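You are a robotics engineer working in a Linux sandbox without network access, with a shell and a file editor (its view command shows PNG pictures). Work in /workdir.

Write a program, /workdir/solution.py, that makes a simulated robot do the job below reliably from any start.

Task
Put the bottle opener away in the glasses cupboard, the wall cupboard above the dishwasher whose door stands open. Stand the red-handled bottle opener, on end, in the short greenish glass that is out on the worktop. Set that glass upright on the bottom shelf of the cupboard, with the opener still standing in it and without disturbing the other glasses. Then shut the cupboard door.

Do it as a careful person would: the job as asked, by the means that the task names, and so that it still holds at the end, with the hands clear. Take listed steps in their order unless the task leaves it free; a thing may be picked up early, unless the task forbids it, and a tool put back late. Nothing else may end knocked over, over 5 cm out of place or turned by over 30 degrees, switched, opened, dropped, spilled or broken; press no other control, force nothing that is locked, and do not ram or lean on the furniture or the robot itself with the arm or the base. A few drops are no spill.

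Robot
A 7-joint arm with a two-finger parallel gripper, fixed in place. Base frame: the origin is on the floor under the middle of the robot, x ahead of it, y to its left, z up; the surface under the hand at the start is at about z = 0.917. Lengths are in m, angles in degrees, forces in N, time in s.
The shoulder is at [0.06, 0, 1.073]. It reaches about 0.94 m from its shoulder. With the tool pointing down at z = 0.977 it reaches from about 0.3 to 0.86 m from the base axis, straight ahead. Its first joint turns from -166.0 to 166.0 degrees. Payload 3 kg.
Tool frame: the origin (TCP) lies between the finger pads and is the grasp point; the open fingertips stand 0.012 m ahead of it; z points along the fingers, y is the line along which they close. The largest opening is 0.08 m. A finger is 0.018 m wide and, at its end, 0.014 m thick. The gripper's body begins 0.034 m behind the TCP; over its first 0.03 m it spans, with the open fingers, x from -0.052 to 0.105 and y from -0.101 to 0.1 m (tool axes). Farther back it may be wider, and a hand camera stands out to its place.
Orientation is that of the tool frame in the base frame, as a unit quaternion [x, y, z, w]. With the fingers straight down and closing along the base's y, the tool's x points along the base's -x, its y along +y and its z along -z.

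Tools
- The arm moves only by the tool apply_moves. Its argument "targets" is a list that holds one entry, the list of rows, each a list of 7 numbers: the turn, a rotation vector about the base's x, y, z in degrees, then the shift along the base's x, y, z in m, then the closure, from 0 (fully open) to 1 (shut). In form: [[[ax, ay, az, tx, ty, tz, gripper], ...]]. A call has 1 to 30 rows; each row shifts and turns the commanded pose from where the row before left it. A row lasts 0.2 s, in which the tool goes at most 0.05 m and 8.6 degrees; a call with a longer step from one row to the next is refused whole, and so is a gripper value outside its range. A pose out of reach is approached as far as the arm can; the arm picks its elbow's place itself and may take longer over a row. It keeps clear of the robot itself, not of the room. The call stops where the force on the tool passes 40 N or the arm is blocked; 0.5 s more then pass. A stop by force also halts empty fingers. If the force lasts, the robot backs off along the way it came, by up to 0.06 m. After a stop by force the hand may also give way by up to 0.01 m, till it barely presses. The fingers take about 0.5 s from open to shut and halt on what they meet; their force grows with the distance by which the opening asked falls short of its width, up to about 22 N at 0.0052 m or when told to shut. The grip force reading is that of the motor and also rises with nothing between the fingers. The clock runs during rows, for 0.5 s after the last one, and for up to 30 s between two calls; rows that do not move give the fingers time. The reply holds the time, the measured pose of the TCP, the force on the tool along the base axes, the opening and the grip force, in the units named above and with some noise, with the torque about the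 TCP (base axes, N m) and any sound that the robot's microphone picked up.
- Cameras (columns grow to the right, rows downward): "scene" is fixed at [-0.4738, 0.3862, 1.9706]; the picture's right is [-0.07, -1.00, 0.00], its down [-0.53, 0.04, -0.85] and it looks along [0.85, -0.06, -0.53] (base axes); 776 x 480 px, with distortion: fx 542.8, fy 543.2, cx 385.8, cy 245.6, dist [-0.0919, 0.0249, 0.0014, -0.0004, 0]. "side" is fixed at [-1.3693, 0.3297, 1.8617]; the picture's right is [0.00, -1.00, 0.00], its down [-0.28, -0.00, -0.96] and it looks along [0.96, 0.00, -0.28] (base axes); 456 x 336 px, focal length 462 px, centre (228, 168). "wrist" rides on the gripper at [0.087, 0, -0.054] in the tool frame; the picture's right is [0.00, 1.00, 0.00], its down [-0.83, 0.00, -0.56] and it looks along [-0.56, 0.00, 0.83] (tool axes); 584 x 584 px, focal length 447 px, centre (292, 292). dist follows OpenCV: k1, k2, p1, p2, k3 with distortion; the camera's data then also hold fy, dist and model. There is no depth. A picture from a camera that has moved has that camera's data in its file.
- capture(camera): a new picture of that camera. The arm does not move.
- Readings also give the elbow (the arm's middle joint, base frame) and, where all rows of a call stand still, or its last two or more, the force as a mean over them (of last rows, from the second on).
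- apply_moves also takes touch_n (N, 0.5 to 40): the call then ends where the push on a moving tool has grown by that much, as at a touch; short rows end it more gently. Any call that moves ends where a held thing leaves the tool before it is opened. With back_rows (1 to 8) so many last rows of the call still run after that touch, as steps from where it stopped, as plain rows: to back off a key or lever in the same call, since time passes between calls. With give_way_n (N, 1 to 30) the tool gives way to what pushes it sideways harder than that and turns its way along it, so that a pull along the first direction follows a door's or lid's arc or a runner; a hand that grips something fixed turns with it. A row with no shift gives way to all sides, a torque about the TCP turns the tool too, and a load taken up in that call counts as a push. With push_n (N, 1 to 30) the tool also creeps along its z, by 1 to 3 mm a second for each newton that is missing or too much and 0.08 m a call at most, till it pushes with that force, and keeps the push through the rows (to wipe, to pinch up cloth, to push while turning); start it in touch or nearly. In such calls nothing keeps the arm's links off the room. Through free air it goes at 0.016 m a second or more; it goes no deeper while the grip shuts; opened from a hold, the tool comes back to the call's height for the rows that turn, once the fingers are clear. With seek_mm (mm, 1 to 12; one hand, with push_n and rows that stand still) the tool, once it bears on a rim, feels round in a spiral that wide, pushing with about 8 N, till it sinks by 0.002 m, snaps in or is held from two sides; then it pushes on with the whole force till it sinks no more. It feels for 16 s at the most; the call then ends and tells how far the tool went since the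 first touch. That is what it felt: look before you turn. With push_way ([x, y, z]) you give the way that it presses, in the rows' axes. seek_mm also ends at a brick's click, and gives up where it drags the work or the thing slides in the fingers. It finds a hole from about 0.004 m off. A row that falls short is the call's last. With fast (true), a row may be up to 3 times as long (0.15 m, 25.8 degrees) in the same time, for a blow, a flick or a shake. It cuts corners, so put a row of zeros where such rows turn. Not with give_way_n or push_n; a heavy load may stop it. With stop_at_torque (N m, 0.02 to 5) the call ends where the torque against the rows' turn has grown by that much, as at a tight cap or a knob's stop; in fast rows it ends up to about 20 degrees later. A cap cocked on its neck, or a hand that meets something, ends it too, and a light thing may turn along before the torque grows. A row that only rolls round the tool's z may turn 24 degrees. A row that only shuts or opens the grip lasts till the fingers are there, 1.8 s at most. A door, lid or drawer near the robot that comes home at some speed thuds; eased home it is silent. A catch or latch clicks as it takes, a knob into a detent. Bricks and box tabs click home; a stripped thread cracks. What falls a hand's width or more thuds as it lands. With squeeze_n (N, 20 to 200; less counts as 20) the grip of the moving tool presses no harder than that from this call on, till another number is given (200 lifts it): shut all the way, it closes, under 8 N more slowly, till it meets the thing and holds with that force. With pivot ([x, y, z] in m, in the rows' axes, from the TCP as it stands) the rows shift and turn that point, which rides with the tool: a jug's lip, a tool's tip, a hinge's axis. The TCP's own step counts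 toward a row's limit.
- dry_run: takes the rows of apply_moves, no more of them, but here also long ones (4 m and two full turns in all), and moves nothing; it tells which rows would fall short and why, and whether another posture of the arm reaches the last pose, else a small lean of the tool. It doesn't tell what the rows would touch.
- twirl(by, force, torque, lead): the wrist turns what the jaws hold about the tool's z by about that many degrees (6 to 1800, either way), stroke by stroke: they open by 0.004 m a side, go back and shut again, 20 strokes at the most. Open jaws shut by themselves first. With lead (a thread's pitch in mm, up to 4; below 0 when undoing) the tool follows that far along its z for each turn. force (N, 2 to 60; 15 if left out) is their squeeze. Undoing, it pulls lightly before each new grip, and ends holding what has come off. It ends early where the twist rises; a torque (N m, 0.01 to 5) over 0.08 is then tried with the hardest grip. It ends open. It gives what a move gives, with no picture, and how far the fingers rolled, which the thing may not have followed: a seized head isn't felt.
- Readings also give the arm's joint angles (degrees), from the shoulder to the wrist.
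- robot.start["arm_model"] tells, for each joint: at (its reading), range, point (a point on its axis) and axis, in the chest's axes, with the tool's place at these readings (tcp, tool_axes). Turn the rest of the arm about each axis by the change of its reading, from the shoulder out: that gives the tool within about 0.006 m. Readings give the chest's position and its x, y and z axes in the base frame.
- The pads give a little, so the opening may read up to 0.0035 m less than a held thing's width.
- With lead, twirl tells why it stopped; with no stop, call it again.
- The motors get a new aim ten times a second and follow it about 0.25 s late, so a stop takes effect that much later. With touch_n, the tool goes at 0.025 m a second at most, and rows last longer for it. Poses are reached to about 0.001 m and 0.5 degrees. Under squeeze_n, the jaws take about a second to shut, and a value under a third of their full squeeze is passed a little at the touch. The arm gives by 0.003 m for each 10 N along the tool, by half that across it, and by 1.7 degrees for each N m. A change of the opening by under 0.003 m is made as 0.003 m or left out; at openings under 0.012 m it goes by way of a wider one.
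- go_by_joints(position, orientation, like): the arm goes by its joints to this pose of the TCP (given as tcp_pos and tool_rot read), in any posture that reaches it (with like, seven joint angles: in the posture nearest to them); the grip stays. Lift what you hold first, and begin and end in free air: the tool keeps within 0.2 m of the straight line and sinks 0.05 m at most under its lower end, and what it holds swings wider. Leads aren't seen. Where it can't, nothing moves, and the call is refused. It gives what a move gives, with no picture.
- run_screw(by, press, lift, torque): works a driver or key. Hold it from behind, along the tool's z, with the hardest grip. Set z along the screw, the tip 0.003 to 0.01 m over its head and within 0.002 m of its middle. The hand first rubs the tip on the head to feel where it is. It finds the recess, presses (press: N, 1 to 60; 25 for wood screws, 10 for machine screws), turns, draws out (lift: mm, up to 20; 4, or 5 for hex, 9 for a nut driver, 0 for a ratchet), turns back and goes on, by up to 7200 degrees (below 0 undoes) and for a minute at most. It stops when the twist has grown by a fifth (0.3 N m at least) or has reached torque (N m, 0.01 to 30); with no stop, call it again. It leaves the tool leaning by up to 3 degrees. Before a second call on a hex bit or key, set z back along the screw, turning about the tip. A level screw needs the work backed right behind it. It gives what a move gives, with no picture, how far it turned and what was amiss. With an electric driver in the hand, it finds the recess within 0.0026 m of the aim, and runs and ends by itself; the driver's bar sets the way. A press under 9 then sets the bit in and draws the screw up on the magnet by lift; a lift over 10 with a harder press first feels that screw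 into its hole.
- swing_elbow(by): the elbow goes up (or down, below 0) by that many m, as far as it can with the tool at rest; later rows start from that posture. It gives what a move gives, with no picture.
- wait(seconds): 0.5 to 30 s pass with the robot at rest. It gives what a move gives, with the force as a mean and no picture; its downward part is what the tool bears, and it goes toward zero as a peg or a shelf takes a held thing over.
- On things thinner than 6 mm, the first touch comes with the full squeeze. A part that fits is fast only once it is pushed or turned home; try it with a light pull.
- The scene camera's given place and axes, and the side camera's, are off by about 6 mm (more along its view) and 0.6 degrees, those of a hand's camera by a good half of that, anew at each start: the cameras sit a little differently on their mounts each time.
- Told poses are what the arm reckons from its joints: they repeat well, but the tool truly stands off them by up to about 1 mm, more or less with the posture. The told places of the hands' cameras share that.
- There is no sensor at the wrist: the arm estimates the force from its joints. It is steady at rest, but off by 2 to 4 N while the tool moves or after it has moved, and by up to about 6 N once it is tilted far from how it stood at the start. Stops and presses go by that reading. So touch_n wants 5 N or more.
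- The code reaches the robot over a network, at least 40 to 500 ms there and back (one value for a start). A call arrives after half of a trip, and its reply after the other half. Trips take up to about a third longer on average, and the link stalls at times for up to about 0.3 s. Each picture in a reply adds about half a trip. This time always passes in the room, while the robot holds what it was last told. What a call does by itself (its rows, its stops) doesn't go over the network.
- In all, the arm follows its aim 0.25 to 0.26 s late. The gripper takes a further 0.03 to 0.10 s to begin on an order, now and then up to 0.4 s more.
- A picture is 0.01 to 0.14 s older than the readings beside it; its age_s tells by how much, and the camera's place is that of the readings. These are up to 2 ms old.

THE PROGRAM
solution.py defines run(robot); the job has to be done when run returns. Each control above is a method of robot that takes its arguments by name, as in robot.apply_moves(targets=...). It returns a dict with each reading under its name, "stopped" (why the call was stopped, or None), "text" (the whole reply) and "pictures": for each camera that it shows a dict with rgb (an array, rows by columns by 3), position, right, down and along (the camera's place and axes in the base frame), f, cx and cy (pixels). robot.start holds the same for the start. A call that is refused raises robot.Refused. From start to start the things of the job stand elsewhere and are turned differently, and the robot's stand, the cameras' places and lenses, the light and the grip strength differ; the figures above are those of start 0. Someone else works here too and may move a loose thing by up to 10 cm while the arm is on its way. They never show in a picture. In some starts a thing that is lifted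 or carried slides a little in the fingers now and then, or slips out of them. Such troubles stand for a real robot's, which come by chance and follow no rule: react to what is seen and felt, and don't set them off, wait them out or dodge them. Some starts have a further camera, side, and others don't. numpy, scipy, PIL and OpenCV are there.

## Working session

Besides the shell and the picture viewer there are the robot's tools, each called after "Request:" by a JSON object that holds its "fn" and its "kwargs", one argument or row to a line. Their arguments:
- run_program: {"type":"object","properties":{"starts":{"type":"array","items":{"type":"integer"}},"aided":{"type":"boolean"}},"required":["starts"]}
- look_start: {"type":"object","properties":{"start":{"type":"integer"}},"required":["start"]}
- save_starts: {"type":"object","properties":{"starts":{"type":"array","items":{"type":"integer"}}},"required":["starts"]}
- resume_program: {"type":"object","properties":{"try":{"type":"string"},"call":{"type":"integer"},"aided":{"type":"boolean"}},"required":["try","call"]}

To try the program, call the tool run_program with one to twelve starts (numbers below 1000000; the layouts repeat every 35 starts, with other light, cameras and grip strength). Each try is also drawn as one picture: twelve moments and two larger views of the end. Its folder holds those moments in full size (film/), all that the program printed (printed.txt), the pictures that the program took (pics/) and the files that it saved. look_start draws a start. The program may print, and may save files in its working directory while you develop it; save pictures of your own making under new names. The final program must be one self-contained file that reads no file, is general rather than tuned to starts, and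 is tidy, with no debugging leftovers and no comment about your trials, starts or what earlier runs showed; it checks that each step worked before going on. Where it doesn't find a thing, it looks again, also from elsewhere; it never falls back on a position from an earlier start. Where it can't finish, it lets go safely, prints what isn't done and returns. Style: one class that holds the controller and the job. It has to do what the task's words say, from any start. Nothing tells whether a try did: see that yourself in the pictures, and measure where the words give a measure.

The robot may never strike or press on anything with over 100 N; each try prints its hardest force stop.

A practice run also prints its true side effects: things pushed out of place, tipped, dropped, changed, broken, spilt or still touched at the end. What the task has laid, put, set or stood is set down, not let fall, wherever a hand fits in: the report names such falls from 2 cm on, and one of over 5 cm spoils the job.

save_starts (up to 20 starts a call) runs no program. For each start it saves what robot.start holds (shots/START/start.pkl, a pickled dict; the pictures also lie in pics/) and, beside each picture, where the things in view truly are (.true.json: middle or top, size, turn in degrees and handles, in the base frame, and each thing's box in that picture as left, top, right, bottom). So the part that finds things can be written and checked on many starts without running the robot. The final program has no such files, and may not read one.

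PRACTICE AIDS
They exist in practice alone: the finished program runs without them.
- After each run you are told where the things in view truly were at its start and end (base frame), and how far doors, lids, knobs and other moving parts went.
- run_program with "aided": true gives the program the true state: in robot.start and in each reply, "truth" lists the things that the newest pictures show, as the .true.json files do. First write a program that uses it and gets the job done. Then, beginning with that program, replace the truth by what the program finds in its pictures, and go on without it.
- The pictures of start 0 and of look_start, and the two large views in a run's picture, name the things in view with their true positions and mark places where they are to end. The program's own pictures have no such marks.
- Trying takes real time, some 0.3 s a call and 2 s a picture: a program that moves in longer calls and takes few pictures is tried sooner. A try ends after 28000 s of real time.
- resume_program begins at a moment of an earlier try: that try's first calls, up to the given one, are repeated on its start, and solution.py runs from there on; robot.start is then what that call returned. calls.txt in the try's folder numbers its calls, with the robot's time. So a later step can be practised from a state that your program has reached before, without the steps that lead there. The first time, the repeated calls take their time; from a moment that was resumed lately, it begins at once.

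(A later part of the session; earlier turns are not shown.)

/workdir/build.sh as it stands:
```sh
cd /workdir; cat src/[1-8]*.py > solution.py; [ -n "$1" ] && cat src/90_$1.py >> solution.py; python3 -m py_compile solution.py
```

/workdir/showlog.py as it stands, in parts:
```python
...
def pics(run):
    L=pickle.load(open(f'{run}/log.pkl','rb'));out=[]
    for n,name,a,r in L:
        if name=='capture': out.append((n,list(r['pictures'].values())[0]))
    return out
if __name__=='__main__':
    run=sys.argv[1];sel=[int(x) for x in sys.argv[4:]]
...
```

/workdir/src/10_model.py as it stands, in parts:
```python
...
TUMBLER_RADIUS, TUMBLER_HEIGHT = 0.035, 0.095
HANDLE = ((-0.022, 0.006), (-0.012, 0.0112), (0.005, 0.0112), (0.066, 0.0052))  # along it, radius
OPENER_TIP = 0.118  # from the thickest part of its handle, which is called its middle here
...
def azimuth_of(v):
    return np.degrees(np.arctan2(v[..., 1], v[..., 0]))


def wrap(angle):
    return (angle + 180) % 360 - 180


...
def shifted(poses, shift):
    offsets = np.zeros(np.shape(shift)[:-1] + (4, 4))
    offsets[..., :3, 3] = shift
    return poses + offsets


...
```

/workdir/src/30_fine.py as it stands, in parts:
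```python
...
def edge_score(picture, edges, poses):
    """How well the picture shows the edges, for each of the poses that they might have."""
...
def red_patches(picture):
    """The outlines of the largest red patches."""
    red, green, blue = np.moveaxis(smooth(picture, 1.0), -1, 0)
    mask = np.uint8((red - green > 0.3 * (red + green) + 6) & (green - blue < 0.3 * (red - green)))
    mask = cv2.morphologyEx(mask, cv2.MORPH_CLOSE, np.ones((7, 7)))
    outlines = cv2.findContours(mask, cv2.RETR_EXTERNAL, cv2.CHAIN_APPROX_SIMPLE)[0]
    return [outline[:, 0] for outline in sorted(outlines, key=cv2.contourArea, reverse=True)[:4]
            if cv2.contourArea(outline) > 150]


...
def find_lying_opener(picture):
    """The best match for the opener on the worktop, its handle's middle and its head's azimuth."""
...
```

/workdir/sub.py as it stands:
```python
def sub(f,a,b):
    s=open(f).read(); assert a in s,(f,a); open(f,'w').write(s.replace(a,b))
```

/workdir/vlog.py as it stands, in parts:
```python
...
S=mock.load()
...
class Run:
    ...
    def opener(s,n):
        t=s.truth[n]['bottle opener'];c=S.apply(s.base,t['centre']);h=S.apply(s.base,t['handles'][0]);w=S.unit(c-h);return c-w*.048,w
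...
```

View /workdir/v/a.png

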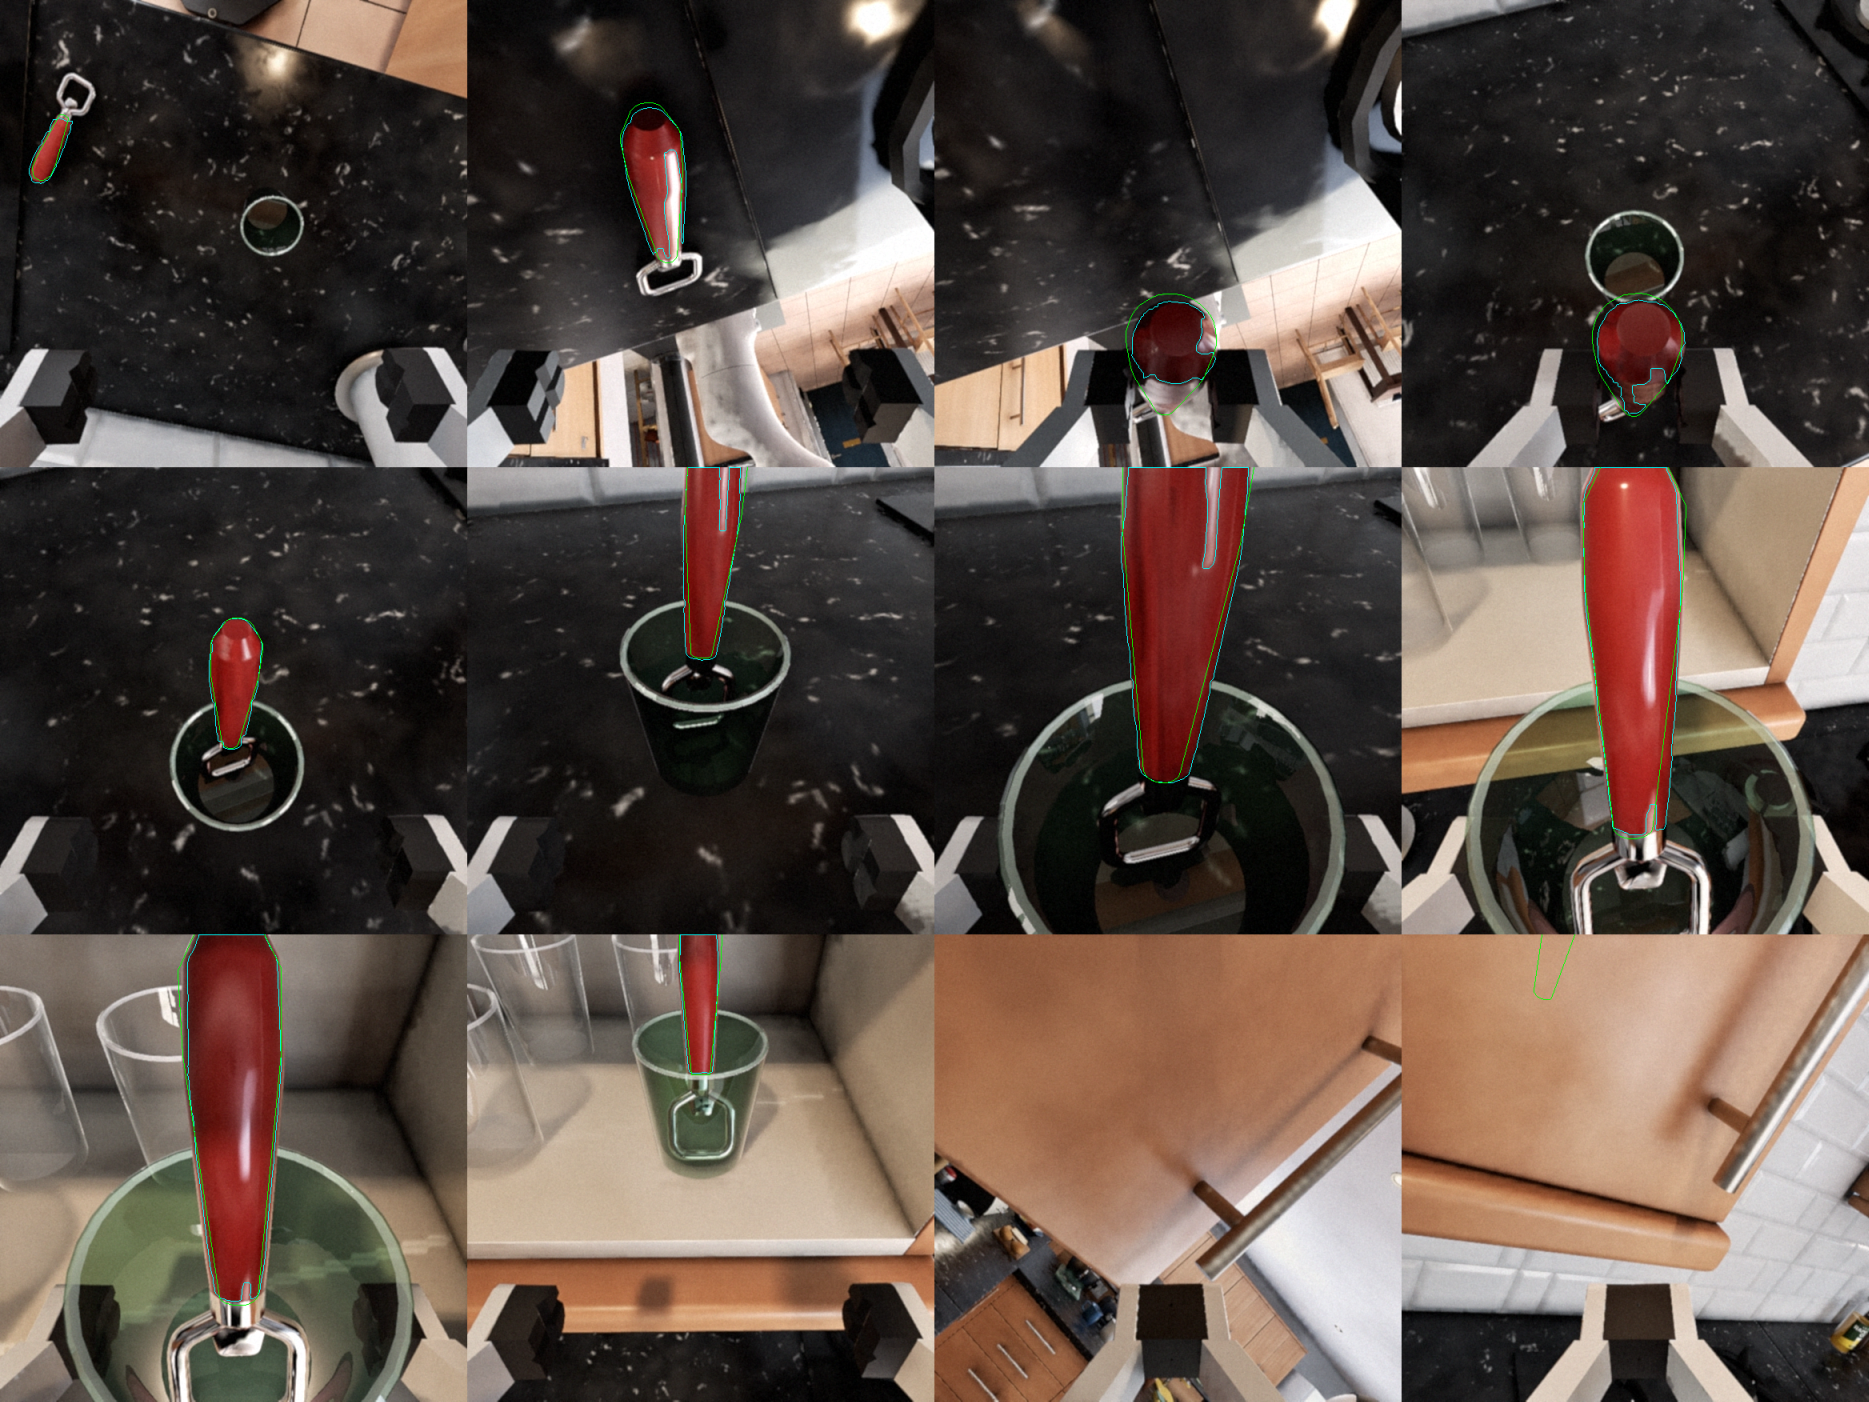

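```bash
cd /workdir; export OMP_NUM_THREADS=1 OPENBLAS_NUM_THREADS=1; python3 - <<'E'
from sub import sub
sub('src/30_fine.py','''    mask = np.uint8((red - green > 0.3 * (red + green) + 6) & (green - blue < 0.3 * (red - green)))
    mask = cv2.morphologyEx(mask, cv2.MORPH_CLOSE, np.ones((7, 7)))
''','''    excess, near = red - green, np.ones((7, 7))
    mask = (excess > 0.3 * (red + green) + 6) & (green - blue < 0.3 * excess)
    mask &= excess > cv2.dilate(excess, near) / 2
    mask = cv2.morphologyEx(np.uint8(mask), cv2.MORPH_CLOSE, near)
''')
sub('src/10_model.py','''HANDLE = ((-0.022, 0.006), (-0.012, 0.0112), (0.005, 0.0112), (0.066, 0.0052))  # along it, radius''',
'''HANDLE = ((-0.022, 0.0058), (-0.011, 0.0106), (0.007, 0.011), (0.035, 0.009), (0.065, 0.0058))''')
E
./build.sh dev
cat > t_edges.py <<'E'
"""offset of each model edge that fits best, per picture"""
from vlog import *
def offs(pic,e,way,pose=np.eye(4),span=.04):
    d=np.arange(-span,span,.0005);sc=S.edge_score(pic,[e],pose@S.shifted(np.eye(4),d[:,None]*way));return d[sc.argmax()],sc.max()
if __name__=='__main__':
  ways=np.array([(1,0,0),(0,1,0),(0,1,0),(1,0,0),(1,0,0)],float)
  res=[[] for _ in ways]
  for r in sys.argv[1:]:
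    R=Run(r)
    for n in list(R.pics)[1:7]:
        o=[offs(R.pics[n],e,w) for e,w in zip(S.KITCHEN_EDGES,ways)]
        print(r,n,' | '.join('%5.1f %.2f'%(a*1000,b) if b>.25 else ' '*10 for a,b in o))
        for k,(a,b) in enumerate(o):
            if b>.3: res[k].append(a*1000)
  print([np.median(x).round(1) if x else None for x in res])
E
python3 t_edges.py 6 3; python3 - <<'E'
from vlog import *
R=Run(6)
for n in (11,20):
    m,p,h=S.find_lying_opener(R.pics[n]);o,w=R.opener(n);print(n,m,(p-o)*1000,S.wrap(h-S.azimuth_of(w)))
E
```

```text
6 2   6.0 0.76 |   1.5 0.29 |   2.0 0.50 |  26.0 0.99 |           
6 4   6.5 0.76 |   1.5 0.27 |   2.0 0.55 |  26.5 0.99 |           
6 6   6.0 0.76 |   1.5 0.29 |   2.0 0.63 |  26.0 0.99 |           
6 9   7.5 0.85 |            |            |  29.0 0.99 |           
6 11            |            |            |  25.5 0.58 |  21.0 0.46
6 13            |            |            |            |           
11 0.888671875 [ 2.4067 -1.8824  1.0317] -1.310506132217256
20 0.919562070213536 [-0.7774  0.3838  1.0317] -0.8060658246000685Traceback (most recent call last):
  File "/workdir/t_edges.py", line 9, in <module>
    R=Run(r)
  File "/workdir/vlog.py", line 13, in __init__
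    s.name=run;L=pickle.load(open(run+'/log.pkl','rb'));d=L[0][3];p=d['pictures']['wrist']
                                                          ~~~~^^^
KeyError: 3
```

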